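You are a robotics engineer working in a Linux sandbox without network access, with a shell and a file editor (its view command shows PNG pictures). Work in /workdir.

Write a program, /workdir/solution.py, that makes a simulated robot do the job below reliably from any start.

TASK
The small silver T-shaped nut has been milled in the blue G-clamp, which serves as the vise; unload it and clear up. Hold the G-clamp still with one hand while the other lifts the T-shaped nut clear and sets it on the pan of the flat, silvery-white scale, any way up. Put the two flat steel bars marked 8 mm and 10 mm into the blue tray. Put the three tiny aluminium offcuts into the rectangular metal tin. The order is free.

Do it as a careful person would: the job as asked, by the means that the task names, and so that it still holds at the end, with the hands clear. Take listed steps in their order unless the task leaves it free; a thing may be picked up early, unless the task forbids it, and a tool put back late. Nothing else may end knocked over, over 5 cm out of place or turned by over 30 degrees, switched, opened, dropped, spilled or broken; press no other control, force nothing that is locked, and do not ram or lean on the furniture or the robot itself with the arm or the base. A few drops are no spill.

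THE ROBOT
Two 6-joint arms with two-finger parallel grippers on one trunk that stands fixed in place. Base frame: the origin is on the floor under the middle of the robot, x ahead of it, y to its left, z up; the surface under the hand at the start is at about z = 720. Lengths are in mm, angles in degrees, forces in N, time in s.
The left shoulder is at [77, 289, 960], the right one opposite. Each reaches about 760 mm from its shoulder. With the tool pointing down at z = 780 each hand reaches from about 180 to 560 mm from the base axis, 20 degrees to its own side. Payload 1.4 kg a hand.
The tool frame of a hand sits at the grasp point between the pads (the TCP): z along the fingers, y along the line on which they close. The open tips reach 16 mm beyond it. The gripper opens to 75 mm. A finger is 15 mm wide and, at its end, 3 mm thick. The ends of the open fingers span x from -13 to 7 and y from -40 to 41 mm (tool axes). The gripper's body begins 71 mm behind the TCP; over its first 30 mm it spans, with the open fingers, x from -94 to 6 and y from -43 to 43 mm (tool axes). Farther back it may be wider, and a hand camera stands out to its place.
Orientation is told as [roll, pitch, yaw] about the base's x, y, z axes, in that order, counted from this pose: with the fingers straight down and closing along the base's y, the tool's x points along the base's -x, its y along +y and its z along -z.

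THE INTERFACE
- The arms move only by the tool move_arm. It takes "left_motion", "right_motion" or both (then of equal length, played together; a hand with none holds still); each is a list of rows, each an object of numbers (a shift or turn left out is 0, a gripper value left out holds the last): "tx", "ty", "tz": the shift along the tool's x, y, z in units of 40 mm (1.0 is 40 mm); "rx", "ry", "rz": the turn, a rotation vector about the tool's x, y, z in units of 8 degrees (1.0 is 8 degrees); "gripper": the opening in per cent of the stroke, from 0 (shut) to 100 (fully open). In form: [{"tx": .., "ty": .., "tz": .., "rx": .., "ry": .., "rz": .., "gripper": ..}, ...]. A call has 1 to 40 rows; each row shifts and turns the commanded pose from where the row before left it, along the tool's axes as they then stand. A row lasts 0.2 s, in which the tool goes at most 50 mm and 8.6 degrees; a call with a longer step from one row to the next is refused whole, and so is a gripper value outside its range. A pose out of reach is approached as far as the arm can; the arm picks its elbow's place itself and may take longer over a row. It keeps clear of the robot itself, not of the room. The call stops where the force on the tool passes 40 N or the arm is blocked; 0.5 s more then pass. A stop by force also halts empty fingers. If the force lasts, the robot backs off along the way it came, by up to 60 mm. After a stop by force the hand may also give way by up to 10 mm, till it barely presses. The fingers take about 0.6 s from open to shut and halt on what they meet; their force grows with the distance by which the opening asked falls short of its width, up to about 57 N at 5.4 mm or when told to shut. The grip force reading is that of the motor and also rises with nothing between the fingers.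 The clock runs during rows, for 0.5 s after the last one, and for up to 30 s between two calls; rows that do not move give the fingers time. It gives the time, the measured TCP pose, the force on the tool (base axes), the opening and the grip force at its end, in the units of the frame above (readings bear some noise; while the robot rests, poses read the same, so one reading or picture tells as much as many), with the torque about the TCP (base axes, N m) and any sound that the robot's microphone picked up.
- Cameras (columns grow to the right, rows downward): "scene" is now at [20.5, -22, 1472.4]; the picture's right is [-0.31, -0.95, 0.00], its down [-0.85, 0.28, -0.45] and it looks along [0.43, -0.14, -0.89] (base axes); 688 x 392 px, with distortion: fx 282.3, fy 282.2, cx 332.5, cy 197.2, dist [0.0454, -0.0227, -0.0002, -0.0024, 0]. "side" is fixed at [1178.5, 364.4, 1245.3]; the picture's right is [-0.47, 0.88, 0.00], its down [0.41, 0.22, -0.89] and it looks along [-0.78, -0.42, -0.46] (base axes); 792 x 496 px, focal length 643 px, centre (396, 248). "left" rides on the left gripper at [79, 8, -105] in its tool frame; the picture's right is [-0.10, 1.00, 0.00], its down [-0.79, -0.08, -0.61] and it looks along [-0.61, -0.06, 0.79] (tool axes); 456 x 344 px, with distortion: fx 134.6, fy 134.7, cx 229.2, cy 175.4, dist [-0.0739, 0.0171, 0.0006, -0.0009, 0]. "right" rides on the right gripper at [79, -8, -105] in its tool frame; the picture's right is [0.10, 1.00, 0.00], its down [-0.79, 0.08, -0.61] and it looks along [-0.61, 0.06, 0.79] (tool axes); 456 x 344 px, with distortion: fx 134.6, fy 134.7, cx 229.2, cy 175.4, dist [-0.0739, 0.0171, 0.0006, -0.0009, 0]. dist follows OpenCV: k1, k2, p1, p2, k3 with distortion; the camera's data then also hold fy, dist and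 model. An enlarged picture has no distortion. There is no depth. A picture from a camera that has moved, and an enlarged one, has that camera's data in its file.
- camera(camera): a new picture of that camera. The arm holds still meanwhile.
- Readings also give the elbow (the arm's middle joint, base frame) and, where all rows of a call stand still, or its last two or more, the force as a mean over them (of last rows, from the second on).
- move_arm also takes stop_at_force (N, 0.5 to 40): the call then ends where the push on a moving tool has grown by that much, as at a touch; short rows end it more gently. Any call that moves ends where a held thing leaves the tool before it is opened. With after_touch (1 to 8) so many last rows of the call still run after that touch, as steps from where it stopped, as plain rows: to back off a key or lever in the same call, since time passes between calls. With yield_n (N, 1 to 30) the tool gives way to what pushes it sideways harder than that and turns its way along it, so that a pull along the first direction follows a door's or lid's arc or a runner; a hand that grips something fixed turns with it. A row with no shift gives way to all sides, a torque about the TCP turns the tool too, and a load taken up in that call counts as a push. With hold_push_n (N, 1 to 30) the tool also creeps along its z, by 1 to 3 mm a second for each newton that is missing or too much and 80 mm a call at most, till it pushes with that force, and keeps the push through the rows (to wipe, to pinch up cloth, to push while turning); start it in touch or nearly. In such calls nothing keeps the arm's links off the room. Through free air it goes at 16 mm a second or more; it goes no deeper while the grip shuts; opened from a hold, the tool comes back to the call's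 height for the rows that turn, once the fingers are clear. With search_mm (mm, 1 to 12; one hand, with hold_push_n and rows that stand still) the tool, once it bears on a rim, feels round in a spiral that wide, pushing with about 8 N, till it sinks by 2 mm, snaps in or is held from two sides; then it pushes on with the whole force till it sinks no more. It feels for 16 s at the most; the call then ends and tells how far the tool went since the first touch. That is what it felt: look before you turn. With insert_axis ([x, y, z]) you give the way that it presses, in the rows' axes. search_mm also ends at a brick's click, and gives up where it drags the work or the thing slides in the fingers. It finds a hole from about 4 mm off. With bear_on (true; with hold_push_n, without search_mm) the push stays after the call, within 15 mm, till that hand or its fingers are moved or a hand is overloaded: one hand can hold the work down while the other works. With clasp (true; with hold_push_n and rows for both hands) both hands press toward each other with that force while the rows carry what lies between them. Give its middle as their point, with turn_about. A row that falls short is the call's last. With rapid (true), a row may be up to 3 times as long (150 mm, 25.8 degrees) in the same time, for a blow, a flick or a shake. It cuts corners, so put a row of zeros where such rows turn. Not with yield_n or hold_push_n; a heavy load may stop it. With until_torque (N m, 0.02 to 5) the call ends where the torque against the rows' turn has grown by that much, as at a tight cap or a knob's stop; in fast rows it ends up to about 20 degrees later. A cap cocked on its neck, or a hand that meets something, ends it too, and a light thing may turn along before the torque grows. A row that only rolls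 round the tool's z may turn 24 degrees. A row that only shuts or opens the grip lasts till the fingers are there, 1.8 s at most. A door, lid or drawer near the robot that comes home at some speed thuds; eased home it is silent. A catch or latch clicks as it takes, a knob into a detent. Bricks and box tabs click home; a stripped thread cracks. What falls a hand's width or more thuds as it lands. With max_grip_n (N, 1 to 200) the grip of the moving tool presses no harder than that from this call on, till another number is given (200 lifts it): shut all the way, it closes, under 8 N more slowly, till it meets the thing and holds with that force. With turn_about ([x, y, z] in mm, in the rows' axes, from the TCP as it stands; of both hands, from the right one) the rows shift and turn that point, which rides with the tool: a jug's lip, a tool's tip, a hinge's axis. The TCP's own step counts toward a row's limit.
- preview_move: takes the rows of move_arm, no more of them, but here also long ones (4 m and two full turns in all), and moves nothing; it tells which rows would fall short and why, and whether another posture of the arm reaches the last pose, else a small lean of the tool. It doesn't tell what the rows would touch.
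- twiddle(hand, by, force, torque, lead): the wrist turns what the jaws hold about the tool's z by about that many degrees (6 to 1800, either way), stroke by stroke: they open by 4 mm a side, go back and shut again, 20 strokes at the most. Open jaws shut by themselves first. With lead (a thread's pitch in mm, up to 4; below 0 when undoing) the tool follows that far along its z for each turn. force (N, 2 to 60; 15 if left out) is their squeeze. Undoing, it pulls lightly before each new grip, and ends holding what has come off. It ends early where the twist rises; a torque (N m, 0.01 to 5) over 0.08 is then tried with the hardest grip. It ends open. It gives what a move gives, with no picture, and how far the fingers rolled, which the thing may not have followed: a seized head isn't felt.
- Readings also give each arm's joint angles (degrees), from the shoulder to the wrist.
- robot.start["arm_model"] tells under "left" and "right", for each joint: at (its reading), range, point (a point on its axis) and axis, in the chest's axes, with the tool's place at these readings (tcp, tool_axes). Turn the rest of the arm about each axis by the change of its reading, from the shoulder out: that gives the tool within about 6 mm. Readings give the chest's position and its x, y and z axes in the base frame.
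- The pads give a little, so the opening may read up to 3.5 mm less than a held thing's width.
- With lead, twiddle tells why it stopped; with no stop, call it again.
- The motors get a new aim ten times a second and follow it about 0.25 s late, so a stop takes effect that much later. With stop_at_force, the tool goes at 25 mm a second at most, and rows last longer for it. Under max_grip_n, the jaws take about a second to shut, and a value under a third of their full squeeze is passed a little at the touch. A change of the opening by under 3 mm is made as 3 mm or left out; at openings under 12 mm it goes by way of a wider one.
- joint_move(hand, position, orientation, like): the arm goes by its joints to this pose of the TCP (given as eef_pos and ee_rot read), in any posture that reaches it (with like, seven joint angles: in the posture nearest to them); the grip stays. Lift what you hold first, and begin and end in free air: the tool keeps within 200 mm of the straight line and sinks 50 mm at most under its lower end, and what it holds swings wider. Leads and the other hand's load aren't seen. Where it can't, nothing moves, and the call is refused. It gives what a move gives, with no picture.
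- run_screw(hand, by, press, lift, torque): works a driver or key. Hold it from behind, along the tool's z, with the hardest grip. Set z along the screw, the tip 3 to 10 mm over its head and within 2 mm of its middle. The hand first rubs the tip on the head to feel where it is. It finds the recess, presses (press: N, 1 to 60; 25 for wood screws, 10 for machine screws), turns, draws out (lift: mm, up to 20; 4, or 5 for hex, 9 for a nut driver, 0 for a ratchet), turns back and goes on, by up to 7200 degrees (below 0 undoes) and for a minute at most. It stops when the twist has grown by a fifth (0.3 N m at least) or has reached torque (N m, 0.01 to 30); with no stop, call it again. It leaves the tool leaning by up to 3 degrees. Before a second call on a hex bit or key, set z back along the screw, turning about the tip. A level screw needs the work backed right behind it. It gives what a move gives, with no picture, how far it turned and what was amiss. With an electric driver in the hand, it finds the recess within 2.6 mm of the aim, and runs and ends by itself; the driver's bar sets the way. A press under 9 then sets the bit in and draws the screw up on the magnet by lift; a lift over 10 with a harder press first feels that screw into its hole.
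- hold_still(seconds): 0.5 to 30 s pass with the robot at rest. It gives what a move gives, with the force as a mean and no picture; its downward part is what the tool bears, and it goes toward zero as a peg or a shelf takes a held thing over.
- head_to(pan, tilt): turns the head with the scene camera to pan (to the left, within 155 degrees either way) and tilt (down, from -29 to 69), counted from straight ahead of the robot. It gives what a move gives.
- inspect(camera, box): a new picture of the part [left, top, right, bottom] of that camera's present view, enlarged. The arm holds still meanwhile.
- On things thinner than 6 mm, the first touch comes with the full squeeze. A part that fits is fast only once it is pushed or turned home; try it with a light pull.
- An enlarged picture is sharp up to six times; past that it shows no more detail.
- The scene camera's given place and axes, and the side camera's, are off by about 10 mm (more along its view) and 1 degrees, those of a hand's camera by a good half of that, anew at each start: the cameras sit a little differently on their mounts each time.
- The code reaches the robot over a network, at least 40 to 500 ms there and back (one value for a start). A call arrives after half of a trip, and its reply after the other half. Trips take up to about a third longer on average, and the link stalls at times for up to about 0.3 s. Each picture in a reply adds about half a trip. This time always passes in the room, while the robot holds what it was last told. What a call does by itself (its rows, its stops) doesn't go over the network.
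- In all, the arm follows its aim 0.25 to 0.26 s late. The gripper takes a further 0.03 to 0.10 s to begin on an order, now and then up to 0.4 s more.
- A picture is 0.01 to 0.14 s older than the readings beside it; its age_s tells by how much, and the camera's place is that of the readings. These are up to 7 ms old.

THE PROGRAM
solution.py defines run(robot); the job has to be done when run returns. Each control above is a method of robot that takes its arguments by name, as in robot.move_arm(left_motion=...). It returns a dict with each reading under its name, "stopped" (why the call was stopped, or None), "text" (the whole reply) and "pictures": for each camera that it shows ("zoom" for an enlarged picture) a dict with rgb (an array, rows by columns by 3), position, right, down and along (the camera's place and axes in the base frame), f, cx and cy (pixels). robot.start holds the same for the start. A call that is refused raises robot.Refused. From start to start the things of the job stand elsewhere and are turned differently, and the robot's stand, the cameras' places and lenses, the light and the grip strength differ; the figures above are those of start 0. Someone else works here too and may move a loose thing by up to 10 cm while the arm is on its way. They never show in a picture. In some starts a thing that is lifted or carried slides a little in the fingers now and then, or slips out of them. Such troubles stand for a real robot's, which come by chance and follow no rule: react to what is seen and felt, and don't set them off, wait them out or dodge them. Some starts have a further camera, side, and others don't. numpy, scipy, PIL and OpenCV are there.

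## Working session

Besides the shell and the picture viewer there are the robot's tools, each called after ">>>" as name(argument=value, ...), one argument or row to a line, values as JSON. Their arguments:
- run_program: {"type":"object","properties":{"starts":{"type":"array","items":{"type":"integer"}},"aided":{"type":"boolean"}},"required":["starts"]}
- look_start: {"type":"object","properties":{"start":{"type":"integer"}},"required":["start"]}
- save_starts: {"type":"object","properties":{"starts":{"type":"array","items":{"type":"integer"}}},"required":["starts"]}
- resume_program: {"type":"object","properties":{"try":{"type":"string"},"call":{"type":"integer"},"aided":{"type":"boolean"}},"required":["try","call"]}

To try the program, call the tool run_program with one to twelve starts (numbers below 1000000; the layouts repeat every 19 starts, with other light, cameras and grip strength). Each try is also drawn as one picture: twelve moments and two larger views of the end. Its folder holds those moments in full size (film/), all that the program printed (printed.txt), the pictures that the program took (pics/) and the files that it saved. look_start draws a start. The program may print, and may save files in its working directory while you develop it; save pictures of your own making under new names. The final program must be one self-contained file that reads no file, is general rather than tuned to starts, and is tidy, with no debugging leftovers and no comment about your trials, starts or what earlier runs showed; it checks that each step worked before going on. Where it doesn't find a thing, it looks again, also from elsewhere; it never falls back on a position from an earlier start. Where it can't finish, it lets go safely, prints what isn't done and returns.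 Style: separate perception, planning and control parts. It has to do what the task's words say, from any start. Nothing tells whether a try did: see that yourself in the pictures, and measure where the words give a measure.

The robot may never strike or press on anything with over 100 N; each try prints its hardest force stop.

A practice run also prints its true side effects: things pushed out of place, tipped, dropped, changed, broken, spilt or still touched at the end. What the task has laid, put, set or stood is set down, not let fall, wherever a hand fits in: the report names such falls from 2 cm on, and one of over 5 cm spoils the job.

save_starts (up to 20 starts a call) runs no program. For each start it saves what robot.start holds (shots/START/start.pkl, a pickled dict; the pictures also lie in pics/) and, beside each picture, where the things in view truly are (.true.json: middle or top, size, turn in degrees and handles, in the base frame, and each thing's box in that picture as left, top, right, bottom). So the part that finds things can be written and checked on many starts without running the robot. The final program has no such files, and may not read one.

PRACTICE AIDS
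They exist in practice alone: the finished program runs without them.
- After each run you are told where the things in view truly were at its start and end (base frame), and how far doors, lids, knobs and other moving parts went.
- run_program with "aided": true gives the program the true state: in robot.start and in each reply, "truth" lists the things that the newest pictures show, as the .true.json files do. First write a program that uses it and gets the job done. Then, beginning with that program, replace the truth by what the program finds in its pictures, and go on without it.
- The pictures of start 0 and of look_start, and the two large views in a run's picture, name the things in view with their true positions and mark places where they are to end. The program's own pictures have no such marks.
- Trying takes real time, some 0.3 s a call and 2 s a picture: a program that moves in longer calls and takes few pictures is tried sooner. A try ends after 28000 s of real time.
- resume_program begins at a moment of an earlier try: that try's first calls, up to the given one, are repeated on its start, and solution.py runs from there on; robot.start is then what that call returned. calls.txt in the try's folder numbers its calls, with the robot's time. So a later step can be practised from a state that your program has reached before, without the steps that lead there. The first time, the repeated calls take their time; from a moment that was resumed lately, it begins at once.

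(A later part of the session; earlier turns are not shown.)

```bash
cd /workdir; cat src/d_world.py
```

```text
class ArmModel:
    """Where a hand and its camera truly are, given the pose that the motors read."""

    WANDER = np.array([1.1, 1.1, 1.1, 0.004, 0.004, 0.003])

    def __init__(self, belief, kinematics, mount):
        self.belief, self.kinematics, self.mount = belief, kinematics, mount
        self.offsets = belief.add(0, radians([0.5, 0.6, 0.5, 3.3, 1.4, 3.1]))
        self.sag = belief.add(0, radians([0.5, 0.5, 1.0, 0.5]))
        self.stand = belief.add(0, [13, 2, 4, 0.01, 0.01, 0.001])
        self.lens = belief.add(0, [3, 3, 8, 0.007, 0.007, 0.007])
        self.wander = belief.add(0, self.WANDER)
        self.slots = np.concatenate([self.offsets, self.sag, self.stand, self.lens, self.wander])
        self.last_seen = pose()

    def tool(self, reading, mean=None):
        mean = self.belief.mean if mean is None else mean
        joints = self.kinematics.solve(reading)[0]
        _, shoulder, elbow, wrist, yaw, _ = np.moveaxis(joints, -1, 0)
        pitch = shoulder + elbow + wrist
        load = vectors(np.sin(shoulder), np.sin(shoulder + elbow), np.sin(pitch), np.tanh(3 * yaw))
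        bent = joints + mean[self.offsets]
        bent[..., 1:5] += load * mean[self.sag]
        root, wander = pose(self.kinematics.root), mean[self.wander]
        plain, true = self.kinematics.forward(np.stack([joints, bent]))
        true = root @ twist(mean[self.stand]) @ inverse(root) @ true @ inverse(plain) @ reading
        return pose(true[..., :3, 3] + wander[:3], rot(wander[3:]) @ true[..., :3, :3])

    def reading(self, tool, rounds=3):
        """What the motors must read for the hand to be at a pose."""
        reading = tool
        for _ in range(rounds):
            reading = tool @ inverse(self.tool(reading)) @ reading
        return reading

    def eye(self, mean=None):
        """The camera's pose in the tool frame."""
        return self.mount @ twist((self.belief.mean if mean is None else mean)[self.lens])

    def camera(self, mean, view):
        return self.tool(view.given @ inverse(self.mount), mean) @ self.eye(mean)

    def arrive(self, view):
        """Take note that the arm has moved on since its last picture."""
        distance, angle = apart(self.last_seen, view.given)
        self.belief.fade(self.wander, 0.9 * np.exp(-distance / 200 - angle), self.WANDER)
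        self.last_seen = view.given


def place_of(frame):
    return np.array([frame[0, 3], frame[1, 3], np.arctan2(frame[1, 0], frame[0, 0])])


def cast(view, camera, pixels, height):
    """Where the rays through pixels meet a level plane."""
    rays = view.rays(pixels) @ camera[:3, :3].T
    return (camera[:3, 3] + rays * ((height - camera[2, 3]) / np.minimum(rays[:, 2:], -1e-3)))[:, :2]


def edge_nearness(sights, height, origin, cell, shape):
    """On a grid in a level plane: how near an edge of each direction is, and last how near any are."""
    points, tangents = [], []
    for view, camera in sights:
        free = view.blocked[tuple(np.round(view.points[:, ::-1]).astype(int).T)] == 0
        here, ahead = (cast(view, camera, (view.points + k * view.tangents)[free], height) for k in (0, 1))
        points.append((here - origin) / cell)
        tangents.append(unit(ahead - here))
    near = np.exp(-0.5 * np.square(distance_maps(np.concatenate(points), np.concatenate(tangents), shape) / 1.4))
    busy = near.mean(0, keepdims=True)
    return np.round(100 * np.concatenate([near - busy, busy])).astype(np.int16)


def match_outline(shape, sights, level, region, allowed):
    """Yield the places (x, y, yaw) in a region at which a part's outline meets the edges seen, best first."""
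    outline, cell = shape.outline, np.clip(shape.radius / 25, 1.0, 2.5)
    spots = vectors(*np.meshgrid(*[np.arange(low, high, cell) for low, high in region.T]))
    (rows, columns), rim = spots.shape[:2], int(shape.radius / cell) + 2
    near = edge_nearness(sights, level + outline.point[:, 2].mean(), region[0] - rim * cell, cell,
                         (rows + 2 * rim, columns + 2 * rim))

    def mean_at(points, layers):
        total = np.zeros((rows, columns), np.int16)
        for (u, v), layer in zip(np.round(points[:, :2] / cell).astype(int) + rim, layers):
            total += near[layer, v:v + rows, u:u + columns]
        return total / np.float32(100 * max(len(points), 1))

    lengthwise = np.abs(outline.tangent[:, 0]) > 0.7
    best, best_yaw = np.zeros((2, rows, columns), np.float32)
    for yaw in np.arange(0, shape.period, 1.6 * cell / shape.radius):
        turn = about(Z, yaw).T
        along, across = (mean_at(outline.point[part] @ turn, direction_bin(outline.tangent[part] @ turn))
                         for part in (lengthwise, ~lengthwise))
        score = (along + across + np.minimum(along, across)) / 3
        if len(shape.lettering):
            score += 0.3 * mean_at(shape.lettering @ turn, itertools.repeat(BINS))
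        best_yaw[score > best] = yaw
        np.maximum(best, score, out=best)
    good = best > 0.2
    best[good] *= allowed(spots[good])
    while best.max() > 0.2:
        v, u = np.unravel_index(best.argmax(), best.shape)
        yield np.append(spots[v, u], best_yaw[v, u])
        cv2.circle(best, (int(u), int(v)), int(0.45 * shape.size[1] / cell), 0, -1)


def blueness(sights, points):
    """How much bluer than red the pictures are at these points, from -1 to 1."""
    colours = [np.zeros((0, 3))]
    for view, camera in sights:
        local = apply(inverse(camera), points)
        colours.append(sample(view.rgb, view.pixels(local))[view.shows(local)])
    red, _, blue = np.concatenate(colours).T
    return np.median((blue - red) / (blue + red + 1)) if len(red) else 0.0


class World:
    """What is known of the bench: the parts on it and the errors of the cameras and arms."""

    REGION = np.array([[130.0, -780.0], [860.0, 780.0]])
    CONVINCING = 0.56

    def __init__(self, arms):
        self.belief = Belief()
        self.head = self.belief.add(0, [5, 5, 18, 0.013, 0.013, 0.013])
        self.models = {hand: ArmModel(self.belief, arm.kinematics, arm.mount) for hand, arm in arms.items()}
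        self.lasting = len(self.belief.mean)
        self.things = []
        self.clutter = None

    def locate(self, mean, view):
        if view.camera == "scene":
            return view.given @ twist(mean[self.head])
        return self.models[view.camera].camera(mean, view)

    def sights(self, views):
        return [(view, self.locate(self.belief.mean, view)) for view in views]

    def frame(self, thing):
        return thing.frame(self.belief.mean)

    def size(self, thing):
        return self.belief.mean[thing.slot[3:]]

    def all(self, shape):
        return [thing for thing in self.things if thing.shape is shape]

    def new_thing(self, shape, place, level, spread=(2.5, 2.5, 0.05)):
        return Thing(shape, self.belief.add(np.append(place, shape.size), np.append(spread, shape.slack)), level)

    def sighted_thing(self, view, shape, place, level, spread):
        """A part supposed at a place in a picture: it moves with the errors of that camera."""
        thing = self.new_thing(shape, place, level, spread)
        marks = apply(self.frame(thing), [[0, 0, shape.size[2]], [10, 0, shape.size[2]]])
        rays = apply(inverse(self.locate(self.belief.mean, view)), marks)

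        def seen_place(mean):
            camera = self.locate(mean, view)
            ways = rays @ camera[:3, :3].T
            middle, ahead = camera[:3, 3] + ways * (marks[:, 2:] - camera[2, 3]) / ways[:, 2:]
            return np.append(middle[:2], (ahead - middle) @ about(Z, place[2])[:, 1] / 10)

        self.belief.tie(thing.slot[:3], seen_place, self.camera_slots(view))
        return thing

    def stow(self, shape, holder, local, floor):
        """Add a part that was set down at a known place in a holder."""
        thing = self.new_thing(shape, place_of(self.frame(holder) @ local), holder.level + floor)
        self.belief.tie(thing.slot[:2], lambda mean: (holder.frame(mean) @ local)[:2, 3], holder.slot[:3])
        self.things.append(thing)
        return thing

    def camera_slots(self, view):
        return self.head if view.camera == "scene" else self.models[view.camera].slots

    def showing(self, views, thing):
        points = thing.points(self.belief.mean, thing.shape.outline.point)
        return [view for view, camera in self.sights(views) if view.shows(apply(inverse(camera), points)).any()]

    def gap(self, thing, other, mean):
        """The distance between the footprints of two parts."""
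        return min(b.outside(mean, a.points(mean, a.shape.outline.point)).min()
                   for a, b in ((thing, other), (other, thing)))

    def fit(self, views, things):
        occluders = self.things + [thing for thing in things if thing not in self.things]
        return self.belief.fit(views, things, occluders, self.locate, self.camera_slots(views[0]))

    def calibrate_mount(self, view):
        """Find a hand's camera relative to its open fingertips."""
        model, size = self.models[view.camera], len(self.belief.mean)
        tips = self.new_thing(FINGERTIPS, np.zeros(3), 0, np.zeros(3))
        fit = self.belief.fit([view], [tips], [], lambda mean, _: model.eye(mean), model.lens)
        if fit.support[tips] > 0.75:
            self.belief.adopt(fit)
        self.belief.truncate(size)
        return fit.support[tips] > 0.75

    def likeness(self, views, thing, mean):
        """How well the pictures bear a part out: its edges are there, both ways, and no others cross it."""
        shape = thing.shape
        near = [other for other in self.things if other is not thing and self.gap(thing, other, mean) < 40]
        found, shown, stray, ink, length = np.zeros(3), np.zeros(3), 0, 0, 1
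        for view in views:
            trace = Trace(view, [thing] + near, self.things + [thing], mean, self.locate)
            own = trace.owner == 0
            if not own.any():
                continue
            found += np.bincount(trace.axis[own], trace.measure(mean, 0)[2][own], 3)
            shown += np.bincount(trace.axis[own], trace.share[own], 3)
            length += (trace.share * trace.blur)[own].sum() / shape.blur * shape.spacing
            top = thing.level + mean[thing.slot[5]]
            depth = thing.outside(mean, cast(view, self.locate(mean, view), view.points[trace.unexplained(mean)], top))
            stray += np.count_nonzero((depth < 6) & (depth > -shape.blank))
            ink += np.count_nonzero(depth < -shape.blank) * (len(shape.lettering) > 0)
        weakest = (found[:2] / np.maximum(shown[:2], 6)).min()
        tidiness = -stray / length * (1 if shape.blank else 0.3)
        return (found.sum() / max(shown.sum(), 1) + weakest) / 2 + tidiness + min(ink / length / 2, 0.15)

    def colour_fits(self, views, thing):
        """The tray is blue and the tin is not."""
        if thing.shape not in (TRAY, TIN):
            return True
        inside = thing.points(self.belief.mean, thing.shape.outline.point * [0.8, 0.8, 1])
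        return (blueness(self.sights(views), inside) > 0.15) == (thing.shape is TRAY)

    def free_spots(self, shape, level, spots):
        """Where the middle of such a part could be, given the other parts at its level."""
        free, points = np.ones(len(spots), bool), np.insert(spots, 2, level + 4, 1)
        for other in self.things:
            if other.shape is CLAMP:
                free &= other.distance(self.belief.mean, points, 50) > 0.3 * min(shape.size[1], 20)
            elif abs(other.level - level) < 1:
                free &= other.outside(self.belief.mean, spots) > 0.35 * shape.size[1]
        return free

    def try_thing(self, views, shape, place, level, spread=(2.5, 2.5, 0.05)):
        """The likeness of a part supposed at a place, and the belief that would result."""
        size = len(self.belief.mean)
        thing = self.sighted_thing(views[0], shape, place, level, spread)
        views, trial = self.showing(views, thing), Trial(-1.0, thing, None)
        if views and self.colour_fits(views, thing):
            fit = self.fit(views, [thing])
            trial = Trial(self.likeness(views, thing, fit.mean), thing, fit)
        self.belief.truncate(size)
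        return trial

    def accept(self, trial):
        self.belief.adopt(trial.fit)
        self.things.append(trial.thing)
        return trial.thing

    def find(self, views, shape, wanted, level=BENCH, region=REGION):
        """Look for parts of one kind, and add the most convincing ones to the world."""
        def free(spots):
            return self.free_spots(shape, level, spots)

        places = list(itertools.islice(match_outline(shape, self.sights(views), level, region, free), 3 + 2 * wanted))
        scores = [self.try_thing(views, shape, place, level).likeness for place in places]
        found = []
        for index in np.argsort(scores)[::-1]:
            if len(found) < wanted and scores[index] > self.CONVINCING - 0.2 and free(places[index][None, :2])[0]:
                trial = self.try_thing(views, shape, places[index], level)
                if trial.likeness > self.CONVINCING:
                    found.append(self.accept(trial))
        return found

    def map_clutter(self, views):
        """Note where strong edges that belong to no known part suggest other things on the bench."""
        spots = []
        for view, camera in self.sights(views):
            pixels = view.points[view.strengths > 0.45]
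            foreign = np.ones(len(pixels), bool)
            for thing, share in itertools.product(self.things, (-0.6, 0, 0.5, 1)):
                height = thing.level + share * thing.shape.size[2]
                foreign &= thing.outside(self.belief.mean, cast(view, camera, pixels, height)) > 5
            spots.append(cast(view, camera, pixels[foreign], BENCH + 8))
        spots = np.concatenate(spots)
        self.clutter = cKDTree(spots[cKDTree(spots).query(spots, [8])[0][:, 0] < 6])

    def observe(self, views):
        """Correct the belief with a hand's pictures, and tell how well each part in them was borne out."""
        self.models[views[0].camera].arrive(views[0])
        things = [thing for thing in self.things if self.showing(views, thing)]
        fit = self.fit(views, things)
        doubted = [thing for thing in things if fit.support[thing] < 0.4]
        if doubted:
            rest = self.fit(views, [thing for thing in things if thing not in doubted])
            fit = Fit(rest.mean, rest.covariance, fit.support | rest.support, fit.extent | rest.extent)
        if sum(fit.extent[thing] for thing in things if fit.support[thing] > 0.55) > 25:
            self.belief.adopt(fit)
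        return fit

    def in_sight(self, thing, eye):
        """The share of a part's top outline that no other part hides from a point."""
        points = thing.points(self.belief.mean, thing.shape.outline.point)
        return 1 - Trace.hidden(points, eye, [other for other in self.things if other is not thing],
                                self.belief.mean).mean()

    def forget(self):
        self.things = []
        self.belief.truncate(self.lasting)


Trial = namedtuple("Trial", "likeness thing fit")
```

```bash
cd /workdir; cat src/e_plan.py
```

```text
# ======================================================================================
# Planning
# ======================================================================================

# A pose of a hand relative to a part, with the opening to come in with and the width to expect.
Grasp = namedtuple("Grasp", "cost hand thing local opening width lean roll")
# A pose of a hand relative to a holder at which a carried part stands on the holder's floor.
Drop = namedtuple("Drop", "cost thing local")

BARRED = 100.0
TRAVEL_HEIGHT = 72.0
COLUMN = (0.0, 25.0, 50.0, 75.0)


def shortfall(value, wanted, scale):
    return np.square(np.maximum(wanted - value, 0) / scale)


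def clearance_cost(clearance, wanted=10.0, least=1.0):
    return shortfall(clearance, wanted, 3) + BARRED * (clearance < least)


def crowding_cost(gap):
    return shortfall(gap, 45, 7)


def carry_points(frames, points):
    """Each set of points taken through its own frame."""
    return points @ frames[:, :3, :3].swapaxes(1, 2) + frames[:, None, :3, 3]


def lowest(tool, opening):
    """The height of the hand's lowest point."""
    balls = apply(tool, Gripper.BALLS[:, :3])[..., 2] - Gripper.BALLS[:, 3]
    return np.minimum(apply(tool, Gripper.fingers(opening))[..., 2].min(-1), balls.min(-1))


def pinch_pose(axes, spot, tip_height, band, opening):
    """Tool poses whose lower tip is at tip_height and whose pads meet a band of heights over a spot."""
    tips = carry_points(pose(axes=axes), Gripper.fingers(opening))[..., 2].min(1)
    pads = apply(pose(axes=axes), Gripper.PAD)
    heights = pads[..., 2] + (tip_height - tips)[:, None]
    touching = (heights > band[0]) & (heights < np.maximum(band[1], heights.min(1, keepdims=True) + 3))
    middle = (pads * touching[..., None]).sum(1) / np.maximum(touching.sum(1), 1)[:, None]
    return pose(np.column_stack([spot - middle[:, :2], tip_height - tips]), axes)


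class Planner:
    """Chooses poses for the hands by random search on smooth costs."""

    def __init__(self, world):
        self.world = world
        self.random = np.random.default_rng(1)

    def minimise(self, cost, bounds, count=900):
        low, high = np.array(bounds, float).T
        trials = self.random.uniform(low, high, (count, len(low)))
        for scale in np.geomspace(0.1, 0.012, 6):
            costs = cost(trials)
            best = trials[np.argsort(costs)[:14]]
            jitter = self.random.normal(0, scale * (high - low), (12 * len(best), len(low)))
            trials = np.concatenate([best, np.clip(np.repeat(best, 12, 0) + jitter, low, high)])
        return best[:1], costs.min()

    @staticmethod
    def with_dear_part(costs, dear, keep=200):
        """Add a slow cost for the best candidates only, and rule out the others."""
        chosen = np.argsort(costs)[:keep]
        total = costs + 10 * BARRED
        total[chosen] = costs[chosen] + dear(chosen)
        return total

    def bearing(self, hand, point):
        offset = point[:2] - self.world.models[hand].kinematics.root[:2]
        return np.arctan2(offset[1], offset[0])

    def reach_cost(self, hand, tools, rise=TRAVEL_HEIGHT):
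        """The cost of joints near their limits at each pose and on the way up from it."""
        model = self.world.models[hand]
        readings = model.reading(tools, 2)
        margin, above = degrees(model.kinematics.margin(np.stack([readings, raised(readings, rise)])))
        return (shortfall(np.maximum(margin, 0), 12, 5) + (margin < 1e-6) * (BARRED - margin)
                + shortfall(above, 6, 4))

    def distance(self, points, skip=(), within=30.0):
        """The distance of points from the nearest known part."""
        result, low = np.full(points.shape[:-1], within), points[..., 2] < BENCH + 52 + within
        for thing in self.world.things:
            if thing not in skip and low.any():
                result[low] = np.minimum(result[low], thing.distance(self.world.belief.mean, points[low], within))
        return result

    def obstacle_cost(self, tools, fingers, floor, skip):
        """The cost of coming near parts and clutter with the hand, and near the floor with its body."""
        points, balls = carry_points(tools, fingers), apply(tools, Gripper.BALLS[:, :3])
        body = np.minimum(self.distance(balls, within=50.0), balls[..., 2] - floor) - Gripper.BALLS[:, 3]
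        clutter, low = np.full(points.shape[:-1], 8.0), points[..., 2] < BENCH + 18
        clutter[low] = np.minimum(self.world.clutter.query(points[low][:, :2], distance_upper_bound=8)[0], 8)
        return (clearance_cost(self.distance(points, skip, 12.0).min(1)) + clearance_cost(body.min(1), 14, 3)
                + shortfall(clutter.min(1), 8, 3))

    def grasp(self, hand, thing, hold=None):
        """The best way for a hand to take a small part by two opposite sides, beside the other hand's hold."""
        frame, (length, width, height) = self.world.frame(thing), self.world.size(thing)
        yaw, bearing = np.arctan2(frame[1, 0], frame[0, 0]), self.bearing(hand, frame[:3, 3])
        long = length > Gripper.STROKE - 20

        def poses(trials):
            heading, lean, roll, slide, spare = trials.T
            turn = heading - yaw
            skew = wrap(2 * turn) / 2 if long else wrap(4 * turn) / 4
            across = np.where(long | (np.abs(np.cos(turn)) > np.sqrt(0.5)), width, length)
            span = np.minimum(length * np.abs(np.sin(turn)) + width * np.abs(np.cos(turn)),
                              (across + 24 * np.abs(np.sin(skew))) / np.maximum(np.cos(skew), 0.1))
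            opening = np.minimum(span + 2 * spare, Gripper.STROKE)
            spot = frame[:2, 3] + slide[:, None] * vectors(np.cos(heading - skew), np.sin(heading - skew))
            band = (thing.level, thing.level + min(height, 12))
            return pinch_pose(attitude(heading, lean, roll), spot, thing.level + 1, band, opening), opening, skew, across

        def cost(trials):
            _, lean, roll, slide, spare = trials.T
            tools, opening, skew, _ = poses(trials)
            costs = (np.square(degrees(skew) / (9 if long else 14)) + BARRED * (np.abs(skew) > radians(40 if long else 45))
                     + np.square(degrees(roll) / (3.5 if long else 5)) + np.square((degrees(lean) - 18) / 25)
                     + np.square(slide / (0.1 * length)) + shortfall(spare, 12, 4) + self.reach_cost(hand, tools))

            def dear(chosen):
                result = self.obstacle_cost(tools[chosen], Gripper.fingers(opening[chosen]), thing.level, [thing])
                if hold:
                    column = raised(tools[chosen], np.array(COLUMN)[:, None])
                    result += crowding_cost(self.arm_gap(hand, column, 50, self.tool(hold)[None], hold.opening).min(0))
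                return result
            return self.with_dear_part(costs, dear)

        best, total = self.minimise(cost, [(bearing - 2.3, bearing + 2.3), radians([0, 54]), radians([-12, 12]),
                                           (-0.3 * length, 0.3 * length), (4, 12)])
        tool, opening, _, across = (values[0] for values in poses(best))
        return Grasp(total, hand, thing, inverse(frame) @ tool, opening, across, best[0, 1], best[0, 2])

    def tool(self, plan):
        """The pose of the hand at a grasp or a drop, by what is now known of its part."""
        return self.world.frame(plan.thing) @ plan.local

    def load(self, grasp):
        """Points on a grasped part, in the tool frame."""
        length, width, height = self.world.size(grasp.thing)
        grid = cuboid(np.linspace(-length, length, int(length / 8) + 1) / 2, np.linspace(-width, width, 4) / 2, (0, height))
        return apply(inverse(grasp.local), grid)

    def drop(self, grasp, holder, floor, spots, leeway):
        """The best pose at which to set a grasped part down near one of a holder's spots."""
        frame, load = self.world.frame(holder), self.load(grasp)
        bearing, level = self.bearing(grasp.hand, frame[:3, 3]), holder.level + floor
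        points = np.concatenate([load, Gripper.fingers(grasp.width + 2 * RELEASE_SPARE)])
        skip = [grasp.thing] + [holder] * (holder.shape is SCALE)
        tilt_scale = 6 if grasp.thing.shape is BAR else 14

        def poses(trials):
            spot = spots[np.minimum(trials[:, 0].astype(int), len(spots) - 1)] + trials[:, 1:3]
            turned = pose(axes=attitude(*trials[:, 3:].T))
            middle = apply(frame, np.insert(spot, 2, 0, 1)) - apply(turned, load.mean(0))
            middle[:, 2] = level + 1 - apply(turned, points)[..., 2].min(1)
            return pose(middle) @ turned

        def cost(trials):
            tools = poses(trials)
            tilt = degrees(np.hypot(trials[:, 4] - grasp.lean, trials[:, 5] - grasp.roll))
            costs = (np.square(trials[:, 1:3] / leeway).sum(1) + np.square(tilt / tilt_scale)
                     + 0.3 * np.square(trials[:, 3] - bearing) + self.reach_cost(grasp.hand, tools))
            return self.with_dear_part(costs, lambda chosen: self.obstacle_cost(tools[chosen], points, level, skip), 300)

        best, total = self.minimise(cost, [(0, len(spots)), *[(-side, side) for side in leeway],
                                           (bearing - 1.9, bearing + 1.9), radians([0, 54]), radians([-12, 12])], 1500)
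        return Drop(total, holder, inverse(frame) @ poses(best)[0])

    def arm_balls(self, hand, tools, opening):
        """Balls (centres and radii) that cover the hand and the forearm at each pose."""
        kinematics = self.world.models[hand].kinematics
        links = kinematics.links(kinematics.solve(tools)[0])
        fingers = Gripper.fingers(opening)[1::5]
        parts = [(apply(tools, fingers), 4), (apply(tools, Gripper.BALLS[:, :3]), Gripper.BALLS[:, 3]),
                 (apply(links[4], np.outer([-30, -65], X)), 32), (apply(links[3], np.outer([0, 35], Z)), 42),
                 (apply(links[2], vectors(-60, 0, np.arange(0, 240, 45))), 36)]
        radii = [np.broadcast_to(radius, centres.shape[-2]) for centres, radius in parts]
        return np.concatenate([centres for centres, _ in parts], -2), np.concatenate(radii)

    def arm_gap(self, hand, tools, opening, other_tools, other_opening):
        """For each pose of one hand, the least distance between the arms over all poses of the other."""
        centres, radii = self.arm_balls(hand, tools, opening)
        others, other_radii = self.arm_balls(other_hand(hand), other_tools, other_opening)
        gaps = [cKDTree(others[:, other_radii == radius].reshape(-1, 3)).query(centres)[0] - radius
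                for radius in np.unique(other_radii)]
        return (np.min(gaps, 0) - radii).min(-1)

    def hold(self, clamp, grasp, onward):
        """The best way for the other hand to grip the clamp's frame or screw while a grasp is made."""
        hand, frame = other_hand(grasp.hand), self.world.frame(clamp)
        bearing = self.bearing(hand, frame[:3, 3])
        working = raised(self.tool(grasp), np.array(COLUMN))

        def poses(trials):
            index = np.minimum(trials[:, 0].astype(int), len(HOLDS) - 1)
            start, end = (apply(frame, HOLDS[index, k:k + 3]) for k in (0, 3))
            middle, width = start + (trials[:, :1] - index[:, None]) * (end - start), HOLDS[index, 6]
            heading = np.arctan2(*(end - start).T[1::-1]) + trials[:, 1]
            heading += np.pi * (np.cos(heading - bearing - trials[:, 5]) < 0)
            opening = width + 2 * trials[:, 4]
            band = middle[:, 2:] - 2, middle[:, 2:] + 2
            axes = attitude(heading, *trials[:, 2:4].T)
            return pinch_pose(axes, middle[:, :2], middle[:, 2] - 10.5, band, width + 8), opening, width

        def cost(trials):
            tools, opening, width = poses(trials)
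            costs = (np.square(degrees(trials[:, 1]) / 4) + np.square(degrees(trials[:, 3]) / 11) + 0.5 * (width < 15)
                     + np.square((degrees(trials[:, 2]) - 18) / 30) + shortfall(trials[:, 4], 10, 4)
                     + self.reach_cost(hand, tools))

            def dear(chosen):
                fingers = Gripper.fingers(opening[chosen])
                points = carry_points(tools[chosen], fingers)
                inside = self.distance(np.concatenate([points, points + 7 * Z], 1), within=12.0).min(1)
                gap, later = (self.arm_gap(hand, tools[chosen], 45, poses_of_other, grasp.opening)
                              for poses_of_other in (working, onward))
                return (self.obstacle_cost(tools[chosen], fingers, BENCH, [clamp]) + clearance_cost(inside, 8)
                        + crowding_cost(gap) + np.minimum(shortfall(later, 35, 8), 6))
            return self.with_dear_part(costs, dear, 500)

        best, total = self.minimise(cost, [(0, len(HOLDS)), radians([-8, 8]), radians([0, 56]), radians([-26, 26]),
                                           (6, 12), (-0.6, 0.6)], 2500)
        tool, opening, width = (values[0] for values in poses(best))
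        return Grasp(total, hand, clamp, inverse(frame) @ tool, opening, width, best[0, 2], best[0, 3])

    def viewpoint(self, hand, point, turn=0.0, lean=0.3, distance=220.0, steepness=1.0):
        """A pose from which the hand's camera looks down on a point, past the fingers."""
        eye, bearing = self.world.models[hand].eye(), self.bearing(hand, point)

        def poses(trials):
            tools = pose(point + trials[:, :3], attitude(trials[:, 3], trials[:, 4]))
            return raised(tools, np.maximum(BENCH + TRAVEL_HEIGHT + 10 - lowest(tools, Gripper.STROKE), 0))

        def cost(trials):
            tools = poses(trials)
            sight = point - apply(tools, eye[:3, 3])
            aside = np.arccos(np.clip((unit(sight) * (tools[:, :3, :3] @ unit(Z - 0.3 * X))).sum(1), -1, 1))
            return (np.square(aside / 0.3) + np.square(steepness * np.arccos(-unit(sight)[:, 2]) / 0.5)
                    + np.square((np.linalg.norm(sight, axis=1) - distance) / 50) + 3 * self.reach_cost(hand, tools, 0)
                    + np.square((trials[:, 3] - bearing - turn) / 0.25) + np.square((trials[:, 4] - lean) / 0.25))

        best, _ = self.minimise(cost, [(-300, 300), (-300, 300), (80, 230), (bearing - 1.2, bearing + 1.2), (0, 0.8)])
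        return poses(best)[0]

    def route(self, hand, start, goal, opening):
        """Waypoints that rise from one pose, cross above everything by turning the joints, and sink to another."""
        model = self.world.models[hand]
        ends = np.array([start, goal])
        high = raised(ends, np.maximum(BENCH + TRAVEL_HEIGHT - lowest(ends, opening), 0))
        joints = model.kinematics.solve(model.reading(high))[0]
        share = np.linspace(0, 1, 3 + int(np.abs(joints[1] - joints[0]).max() / radians(6)))[1:-1]
        across = model.tool(model.kinematics.forward(joints[0] + np.outer(share, joints[1] - joints[0])))
        bottom = lowest(high, opening)
        across = raised(across, bottom[0] + share * (bottom[1] - bottom[0]) - lowest(across, opening))
        return np.concatenate([high[:1], across, high[1:], ends[1:]])

    def standoff(self, hand, tool, thing):
        """The lowest safe pose above another from which the hand's camera sees a part well."""
        model = self.world.models[hand]
        poses = raised(tool, TRAVEL_HEIGHT + np.array([0, 30, 60, 90]))
        shares = [self.world.in_sight(thing, eye) for eye in apply(poses, model.eye()[:3, 3])]
        reached = model.kinematics.margin(model.reading(poses)) > 0
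        return poses[np.argmax(np.minimum(shares, 0.9) * reached)]


def other_hand(hand):
    return HANDS[1 - HANDS.index(hand)]


def holdable_lines():
    """Stretches of the clamp that two fingers can grip: both ends and the width."""
    line = clamp_centre_line()
    screw = [[start, *SCREW_AXIS, end, *SCREW_AXIS, 11.6] for start, end in ((-76, -62), (-15, 0))]
    return np.array([[*a, *b, 21.5] for a, b in zip(line, line[1:])] + screw)


HOLDS = holdable_lines()
RELEASE_SPARE = 7.0
```

```bash
cd /workdir; cat src/f_control.py src/g_job.py
```

```text
# ======================================================================================
# Control
# ======================================================================================

class Trouble(Exception):
    """A step did not go as planned."""


def read_pose(reply, hand):
    axes = Rotation.from_euler("xyz", reply[hand + "_ee_rot"], degrees=True).as_matrix() @ DOWN
    return pose(reply[hand + "_eef_pos"], axes)


class Arm:
    """Drives one arm. Poses here are those that the motors read."""

    FRICTION = radians([0.2, 0.8, 0.45, 0.4, 0.2, 0.25])
    ROW_TURN = radians(6)
    ROWS_PER_CALL = 40

    def __init__(self, robot, hand, reply):
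        self.robot, self.hand = robot, hand
        self.kinematics = Kinematics(reply["chest position"], hand)
        self.read(reply)
        self.command = self.reading
        self.wide = View(robot.camera(camera=hand)["pictures"][hand], hand)
        self.mount = inverse(self.reading) @ self.wide.given
        self.parking = self.kinematics.forward(radians([90 * self.kinematics.side, 5, 95, 80, 0, 0]))

    def read(self, reply):
        self.reading, self.opening = read_pose(reply, self.hand), reply[self.hand + "_opening"]

    def joints(self, reading):
        return np.clip(self.kinematics.solve(reading)[0], self.kinematics.LOW - 0.03, self.kinematics.HIGH + 0.03)

    def send(self, rows, **options):
        for first in range(0, len(rows), self.ROWS_PER_CALL):
            motion = {self.hand + "_motion": rows[first:first + self.ROWS_PER_CALL]}
            reply = self.robot.move_arm(**motion, **options)
            self.read(reply)
            if reply["stopped"]:
                self.command = self.reading
                raise Trouble(f"the {self.hand} arm {reply['stopped']}")

    def rows_to(self, command):
        """The rows that take the commanded pose straight to another."""
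        distance, angle = apart(self.command, command)
        count = max(1, int(np.ceil(max(distance / 48, angle / radians(8.4)))))
        path = blend(self.command, command, np.linspace(0, 1, count + 1))
        self.command = command
        numbers = [(*step[:3, 3] / 40, *degrees(rotvec(step[:3, :3])) / 8) for step in inverse(path[:-1]) @ path[1:]]
        return [dict(zip(("tx", "ty", "tz", "rx", "ry", "rz"), map(float, row))) for row in numbers]

    def follow(self, waypoints, stride=30.0, opening=None, rest=1):
        """Run through waypoints, starting and ending gently and leading each joint by its friction."""
        path = np.array([self.reading, *waypoints])
        joints = self.joints(path)
        distances, angles = np.array(list(map(apart, path, path[1:]))).T
        turns = np.maximum(angles, np.abs(np.diff(joints, axis=0)).max(1))
        lengths = np.maximum(np.maximum(distances / stride, turns / self.ROW_TURN), 1e-3)
        marks, rows = np.append(0, np.cumsum(lengths)), []
        ease = np.minimum(np.arange(1, 3 + int(marks[-1] * 1.1)) * 0.35, 1)
        ease = np.minimum(ease, ease[::-1])
        lead, last = self.joints(self.command) - joints[0], joints[0]
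        for mark in np.cumsum(ease) / ease.sum() * marks[-1]:
            index = min(np.searchsorted(marks, mark), len(lengths)) - 1
            aim = self.joints(blend(path[index], path[index + 1], (mark - marks[index]) / lengths[index]))
            lead, last = np.clip(lead + 3 * (aim - last), -self.FRICTION, self.FRICTION), aim
            rows += self.rows_to(self.kinematics.forward(aim + lead))
        rows += [{"tz": 0.0} for _ in range(rest)]
        if opening is not None:
            rows[len(rows) // 2]["gripper"] = float(100 * opening / Gripper.STROKE)
        self.send(rows)
        if apart(self.reading, self.kinematics.forward(last))[0] > 30:
            raise Trouble(f"the {self.hand} arm did not get where it was sent")

    def grip(self, opening):
        self.send([{"gripper": float(100 * min(opening / Gripper.STROKE, 1))}])

    def settle_parked(self):
        """Give the robot the parking pose outright, so that the commanded pose is known again."""
        turns = Rotation.from_matrix(self.parking[:3, :3] @ DOWN).as_euler("xyz", degrees=True)
        self.read(self.robot.joint_move(hand=self.hand, position=self.parking[:3, 3].tolist(), orientation=turns.tolist()))
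        self.command = self.parking

    def picture(self, point, zoom):
        """An enlarged picture round a point that is given in the camera's frame."""
        box = self.wide.box(self.wide.pixels(point), zoom)
        for _ in range(3):
            view = View(self.robot.inspect(camera=self.hand, box=box)["pictures"]["zoom"], self.hand)
            if apart(view.given, self.reading @ self.mount)[0] < 1.5:
                break
            self.read(self.robot.hold_still(seconds=0.5))
        return view


class Head:
    """Covers the bench with enlarged pictures from the scene camera."""

    FOCAL = 1250.0

    def __init__(self, robot):
        self.robot = robot

    def pictures(self, pan, roots):
        self.robot.head_to(pan=pan, tilt=58)
        wide = View(self.robot.camera(camera="scene")["pictures"]["scene"], "scene")
        grid = cuboid(*[np.arange(low, high + 1, 20) for low, high in World.REGION.T], [BENCH + 15])
        grid = grid[np.min([np.linalg.norm((grid - root)[:, :2], axis=1) for root in roots], 0) < 800]
        pixels = np.clip(wide.pixels(apply(inverse(wide.given), grid)), 0, wide.size)
        zoom = self.FOCAL / wide.focal[0]
        width, height = wide.size / zoom
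        boxes = []
        for row in self.centres(pixels[:, 1], height):
            band = pixels[np.abs(pixels[:, 1] - row) < height / 3, 0]
            boxes += [wide.box(np.array([column, row]), zoom) for column in self.centres(band, width)]
        return [View(self.robot.inspect(camera="scene", box=box)["pictures"]["zoom"], "scene") for box in boxes]

    @staticmethod
    def centres(values, size):
        """The middles of overlapping tiles that cover a range."""
        low, high = values.min() + size / 2, values.max() - size / 2
        return np.linspace(low, high, 1 + int(np.ceil(max(high - low, 0) / (0.9 * size))))


# ======================================================================================
# The job
# ======================================================================================

class Hand:
    """An arm together with its error model: it moves to true poses and looks at the world."""

    def __init__(self, arm, world, planner):
        self.arm, self.world, self.planner = arm, world, planner
        self.name, self.model = arm.hand, world.models[arm.hand]
        self.grasp, self.parked = None, False

    def tool(self):
        return self.model.tool(self.arm.reading)

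    def travel(self, goal, opening=None):
        self.parked = False
        route = self.planner.route(self.name, self.tool(), goal, self.arm.opening if opening is None else opening)
        self.arm.follow(self.model.reading(route), opening=opening, rest=2)

    def step(self, goal, stride=12.0):
        self.arm.follow([self.model.reading(goal)], stride)

    def rise(self):
        tool = self.tool()
        height = BENCH + TRAVEL_HEIGHT - lowest(tool, self.arm.opening)
        if height > 5:
            self.step(raised(tool, height), 15)

    def park(self):
        if not self.parked:
            self.travel(self.model.tool(self.arm.parking))
            self.arm.settle_parked()
            self.parked = True

    def descend(self, goal, heights):
        """Sink to each height above a pose in turn, correcting for how the arm trails; tell what height is left."""
        trim = np.zeros(3)
        for index, height in enumerate([*heights, heights[-1], heights[-1]]):
            self.step(pose(trim) @ raised(goal, height))
            lack = (raised(goal, height) - self.tool())[:3, 3]
            trim += 0.4 * np.clip(lack, -3, 3)
            if lack[2] < -12 or (index >= len(heights) - 1 and (height > 0 or lack[2] > -2)):
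                break
        return height - lack[2]

    def pinch(self, grasp):
        """Shut the fingers and make sure that something of the right width is between them."""
        self.arm.grip(0)
        if not grasp.width - 6 < self.arm.opening < min(grasp.width + 9, grasp.opening - 4):
            self.arm.grip(grasp.opening)
            raise Trouble(f"the {self.name} hand missed the {grasp.thing.shape.name}")
        self.grasp = grasp._replace(width=self.arm.opening)

    def still_holds(self):
        return self.grasp is not None and self.arm.opening > min(self.grasp.width - 5, 6)

    def release(self):
        self.arm.grip(self.arm.opening + 2 * RELEASE_SPARE + 2)
        self.grasp = None

    def look(self, point, zooms, other):
        """Take pictures round a point, with both hands and what they carry masked out."""
        camera = self.tool() @ self.model.eye()
        views = [self.arm.picture(apply(inverse(camera), point), zoom) for zoom in zooms]
        for view in views:
            view.block([apply(inverse(camera), hull) for hand in (self, other) for hull in hand.hulls()])
        return views

    def hulls(self):
        pieces = Gripper.hulls(self.arm.opening)
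        if self.grasp and self.grasp.thing.shape is not CLAMP:
            load = self.planner.load(self.grasp)
            pieces.append(load.mean(0) + 1.25 * (load - load.mean(0)))
        return [] if self.parked else [apply(self.tool(), piece) for piece in pieces]


class Job:
    ROUNDS = 10

    def __init__(self, robot):
        reply = robot.hold_still(seconds=0.5)
        arms = {name: Arm(robot, name, reply) for name in HANDS}
        self.robot, self.head, self.world = robot, Head(robot), World(arms)
        self.planner = Planner(self.world)
        self.hands = {name: Hand(arm, self.world, self.planner) for name, arm in arms.items()}
        self.stowed = {goal.part: [] for goal in GOALS}
        self.calibrated = set()

    def other(self, hand):
        return self.hands[other_hand(hand.name)]

    def run(self):
        for hand in self.hands.values():
            self.find_fingertips(hand)
        for _ in range(self.ROUNDS):
            try:
                self.survey()
                if not self.work():
                    break
            except Trouble as trouble:
                print("Trouble:", trouble)
                self.recover()
        for hand in self.hands.values():
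            hand.park()

    def find_fingertips(self, hand):
        if hand.arm.opening < Gripper.STROKE - 1:
            hand.arm.grip(Gripper.STROKE)
        return self.world.calibrate_mount(hand.arm.picture(apply(inverse(hand.arm.mount), 10 * Z), 3.0))

    def recover(self):
        for hand in self.hands.values():
            if hand.grasp:
                hand.release()
        for hand in sorted(self.hands.values(), key=lambda hand: -hand.tool()[2, 3]):
            hand.park()

    def survey(self):
        for hand in self.hands.values():
            hand.park()
        world = self.world
        views = self.head.pictures(0, [hand.arm.kinematics.root for hand in self.hands.values()])
        world.forget()
        for shape in (SCALE, TRAY, CLAMP, TIN):
            world.find(views, shape, 1)
        for goal in GOALS[::-1]:
            wanted = goal.count - len(self.stowed[goal.part])
            if wanted:
                world.find(views, goal.part, wanted)
            for holder in world.all(goal.holder):
                for local in self.stowed[goal.part]:
                    world.stow(goal.part, holder, local, goal.floor)
        world.map_clutter(views)

    def loose(self, shape):
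        return [thing for thing in self.world.all(shape) if thing.level == BENCH]

    def work(self):
        busy = False
        for goal in GOALS:
            for thing in self.loose(goal.part):
                self.calibrate()
                self.put_away(thing, goal)
                busy = True
        return busy

    def calibrate(self):
        for hand in reversed(self.hands.values()):
            if hand.name in self.calibrated:
                continue
            self.other(hand).park()
            root = hand.arm.kinematics.root
            large = sorted((self.world.frame(thing)[:3, 3] for thing in self.world.things if thing.shape.radius > 50),
                           key=lambda point: np.linalg.norm(point - root))
            clamp = self.world.frame(self.world.all(CLAMP)[0])[:3, 3]
            side = hand.arm.kinematics.side
            for point, turn, lean in (((large[0] + large[1]) / 2, 0, 0.1), (large[0], -0.9 * side, 0.3), (clamp, 0.5 * side, 0.7)):
                hand.travel(self.planner.viewpoint(hand.name, point, turn, lean, 280, 0.3))
                self.world.observe(hand.look(point, [1.6, 2.6], self.other(hand)))
            self.calibrated.add(hand.name)

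    def plan(self, thing, goal, holder):
        options = []
        for name in HANDS:
            grasp = self.planner.grasp(name, thing)
            if grasp.cost < BARRED:
                drop = self.planner.drop(grasp, holder, goal.floor, goal.spots, goal.leeway)
                options.append((grasp.cost + drop.cost, grasp, drop))
        options = [option for option in options if option[0] < BARRED]
        if not options:
            raise Trouble(f"no way to take the {thing.shape.name} to the {holder.shape.name}")
        return sorted(options, key=lambda option: option[0])

    def plan_hold(self, options, clamp, goal=GOALS[2]):
        plans = []
        for cost, grasp, drop in options:
            for _ in range(2):
                hold = self.planner.hold(clamp, grasp, self.onward(grasp, drop))
                grasp = self.planner.grasp(grasp.hand, grasp.thing, hold)
                drop = self.planner.drop(grasp, drop.thing, goal.floor, goal.spots, goal.leeway)
            plans.append((grasp.cost + drop.cost + hold.cost, grasp, drop, hold))
        cost, grasp, drop, hold = min(plans, key=lambda plan: plan[0])
        if cost > BARRED:
            raise Trouble("no way to hold the clamp")
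        return grasp, drop, hold

    def onward(self, grasp, drop):
        return self.planner.route(grasp.hand, self.planner.tool(grasp), self.planner.tool(drop), grasp.opening)

    def put_away(self, thing, goal):
        holder = self.world.all(goal.holder)[0]
        options = self.plan(thing, goal, holder)
        (_, grasp, drop), hold = options[0], None
        if thing.shape is NUT:
            grasp, drop, hold = self.plan_hold(options, self.world.all(CLAMP)[0])
        hand, helper = self.hands[grasp.hand], self.hands[other_hand(grasp.hand)]
        if hold:
            hand.park()
            self.take(helper, hold)
            self.world.belief.loosen(hold.thing.slot[:3], [1.5, 1.5, 0.015])
            clear = self.planner.arm_gap(helper.name, helper.tool()[None], hold.opening, self.onward(grasp, drop), grasp.opening)[0]
        else:
            helper.park()
        self.take(hand, grasp)
        self.world.things.remove(thing)
        hand.rise()
        if hold and clear < 20:
            helper.release()
            helper.park()
            hold = None
        self.set_down(hand, grasp, drop, goal)
        if hold:
            hand.park()
            helper.release()
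            helper.rise()

    def confirm(self, hand, thing, point, zooms):
        fit = self.world.observe(hand.look(point, zooms, self.other(hand)))
        if fit.extent.get(thing, 0) > 10 and fit.support[thing] < 0.4:
            raise Trouble(f"the {thing.shape.name} is not where it was")

    def take(self, hand, grasp):
        point = apply(self.planner.tool(grasp), 12 * Z)
        hand.travel(self.planner.standoff(hand.name, self.planner.tool(grasp), grasp.thing), grasp.opening)
        self.confirm(hand, grasp.thing, point, [1.7, 3.4])
        hand.descend(self.planner.tool(grasp), [max(grasp.thing.shape.size[2], 27 * (grasp.thing.shape is NUT)) + 16])
        self.confirm(hand, grasp.thing, point, [2.2])
        hand.descend(self.planner.tool(grasp), [16, 7, 0])
        hand.pinch(grasp)

    def set_down(self, hand, grasp, drop, goal):
        point = apply(self.planner.tool(drop), self.planner.load(grasp).mean(0))
        hand.travel(raised(self.planner.tool(drop), TRAVEL_HEIGHT))
        self.confirm(hand, drop.thing, point, [1.5])
        hand.descend(self.planner.tool(drop), [45, 18, 7, 0])
        if not hand.still_holds():
            raise Trouble(f"the {goal.part.name} slipped")
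        frame = hand.tool() @ inverse(grasp.local)
        hand.release()
        thing = self.world.stow(goal.part, drop.thing, inverse(self.world.frame(drop.thing)) @ frame, goal.floor)
        hand.step(self.planner.standoff(hand.name, hand.tool(), thing), 15)
        self.world.things.remove(thing)
        views = hand.look(point, [1.7, 3.4], self.other(hand))
        self.world.observe(views)
        trial = self.world.try_thing(views, goal.part, place_of(frame), BENCH + goal.floor, (4, 4, 0.2))
        print("placed", goal.part.name, round(trial.likeness, 2))
        if trial.likeness > 0.4:
            frame = self.world.frame(self.world.accept(trial))
        else:
            self.world.stow(goal.part, drop.thing, inverse(self.world.frame(drop.thing)) @ frame, goal.floor)
        self.stowed[goal.part].append(inverse(self.world.frame(drop.thing)) @ frame)


def run(robot):
    Job(robot).run()
```

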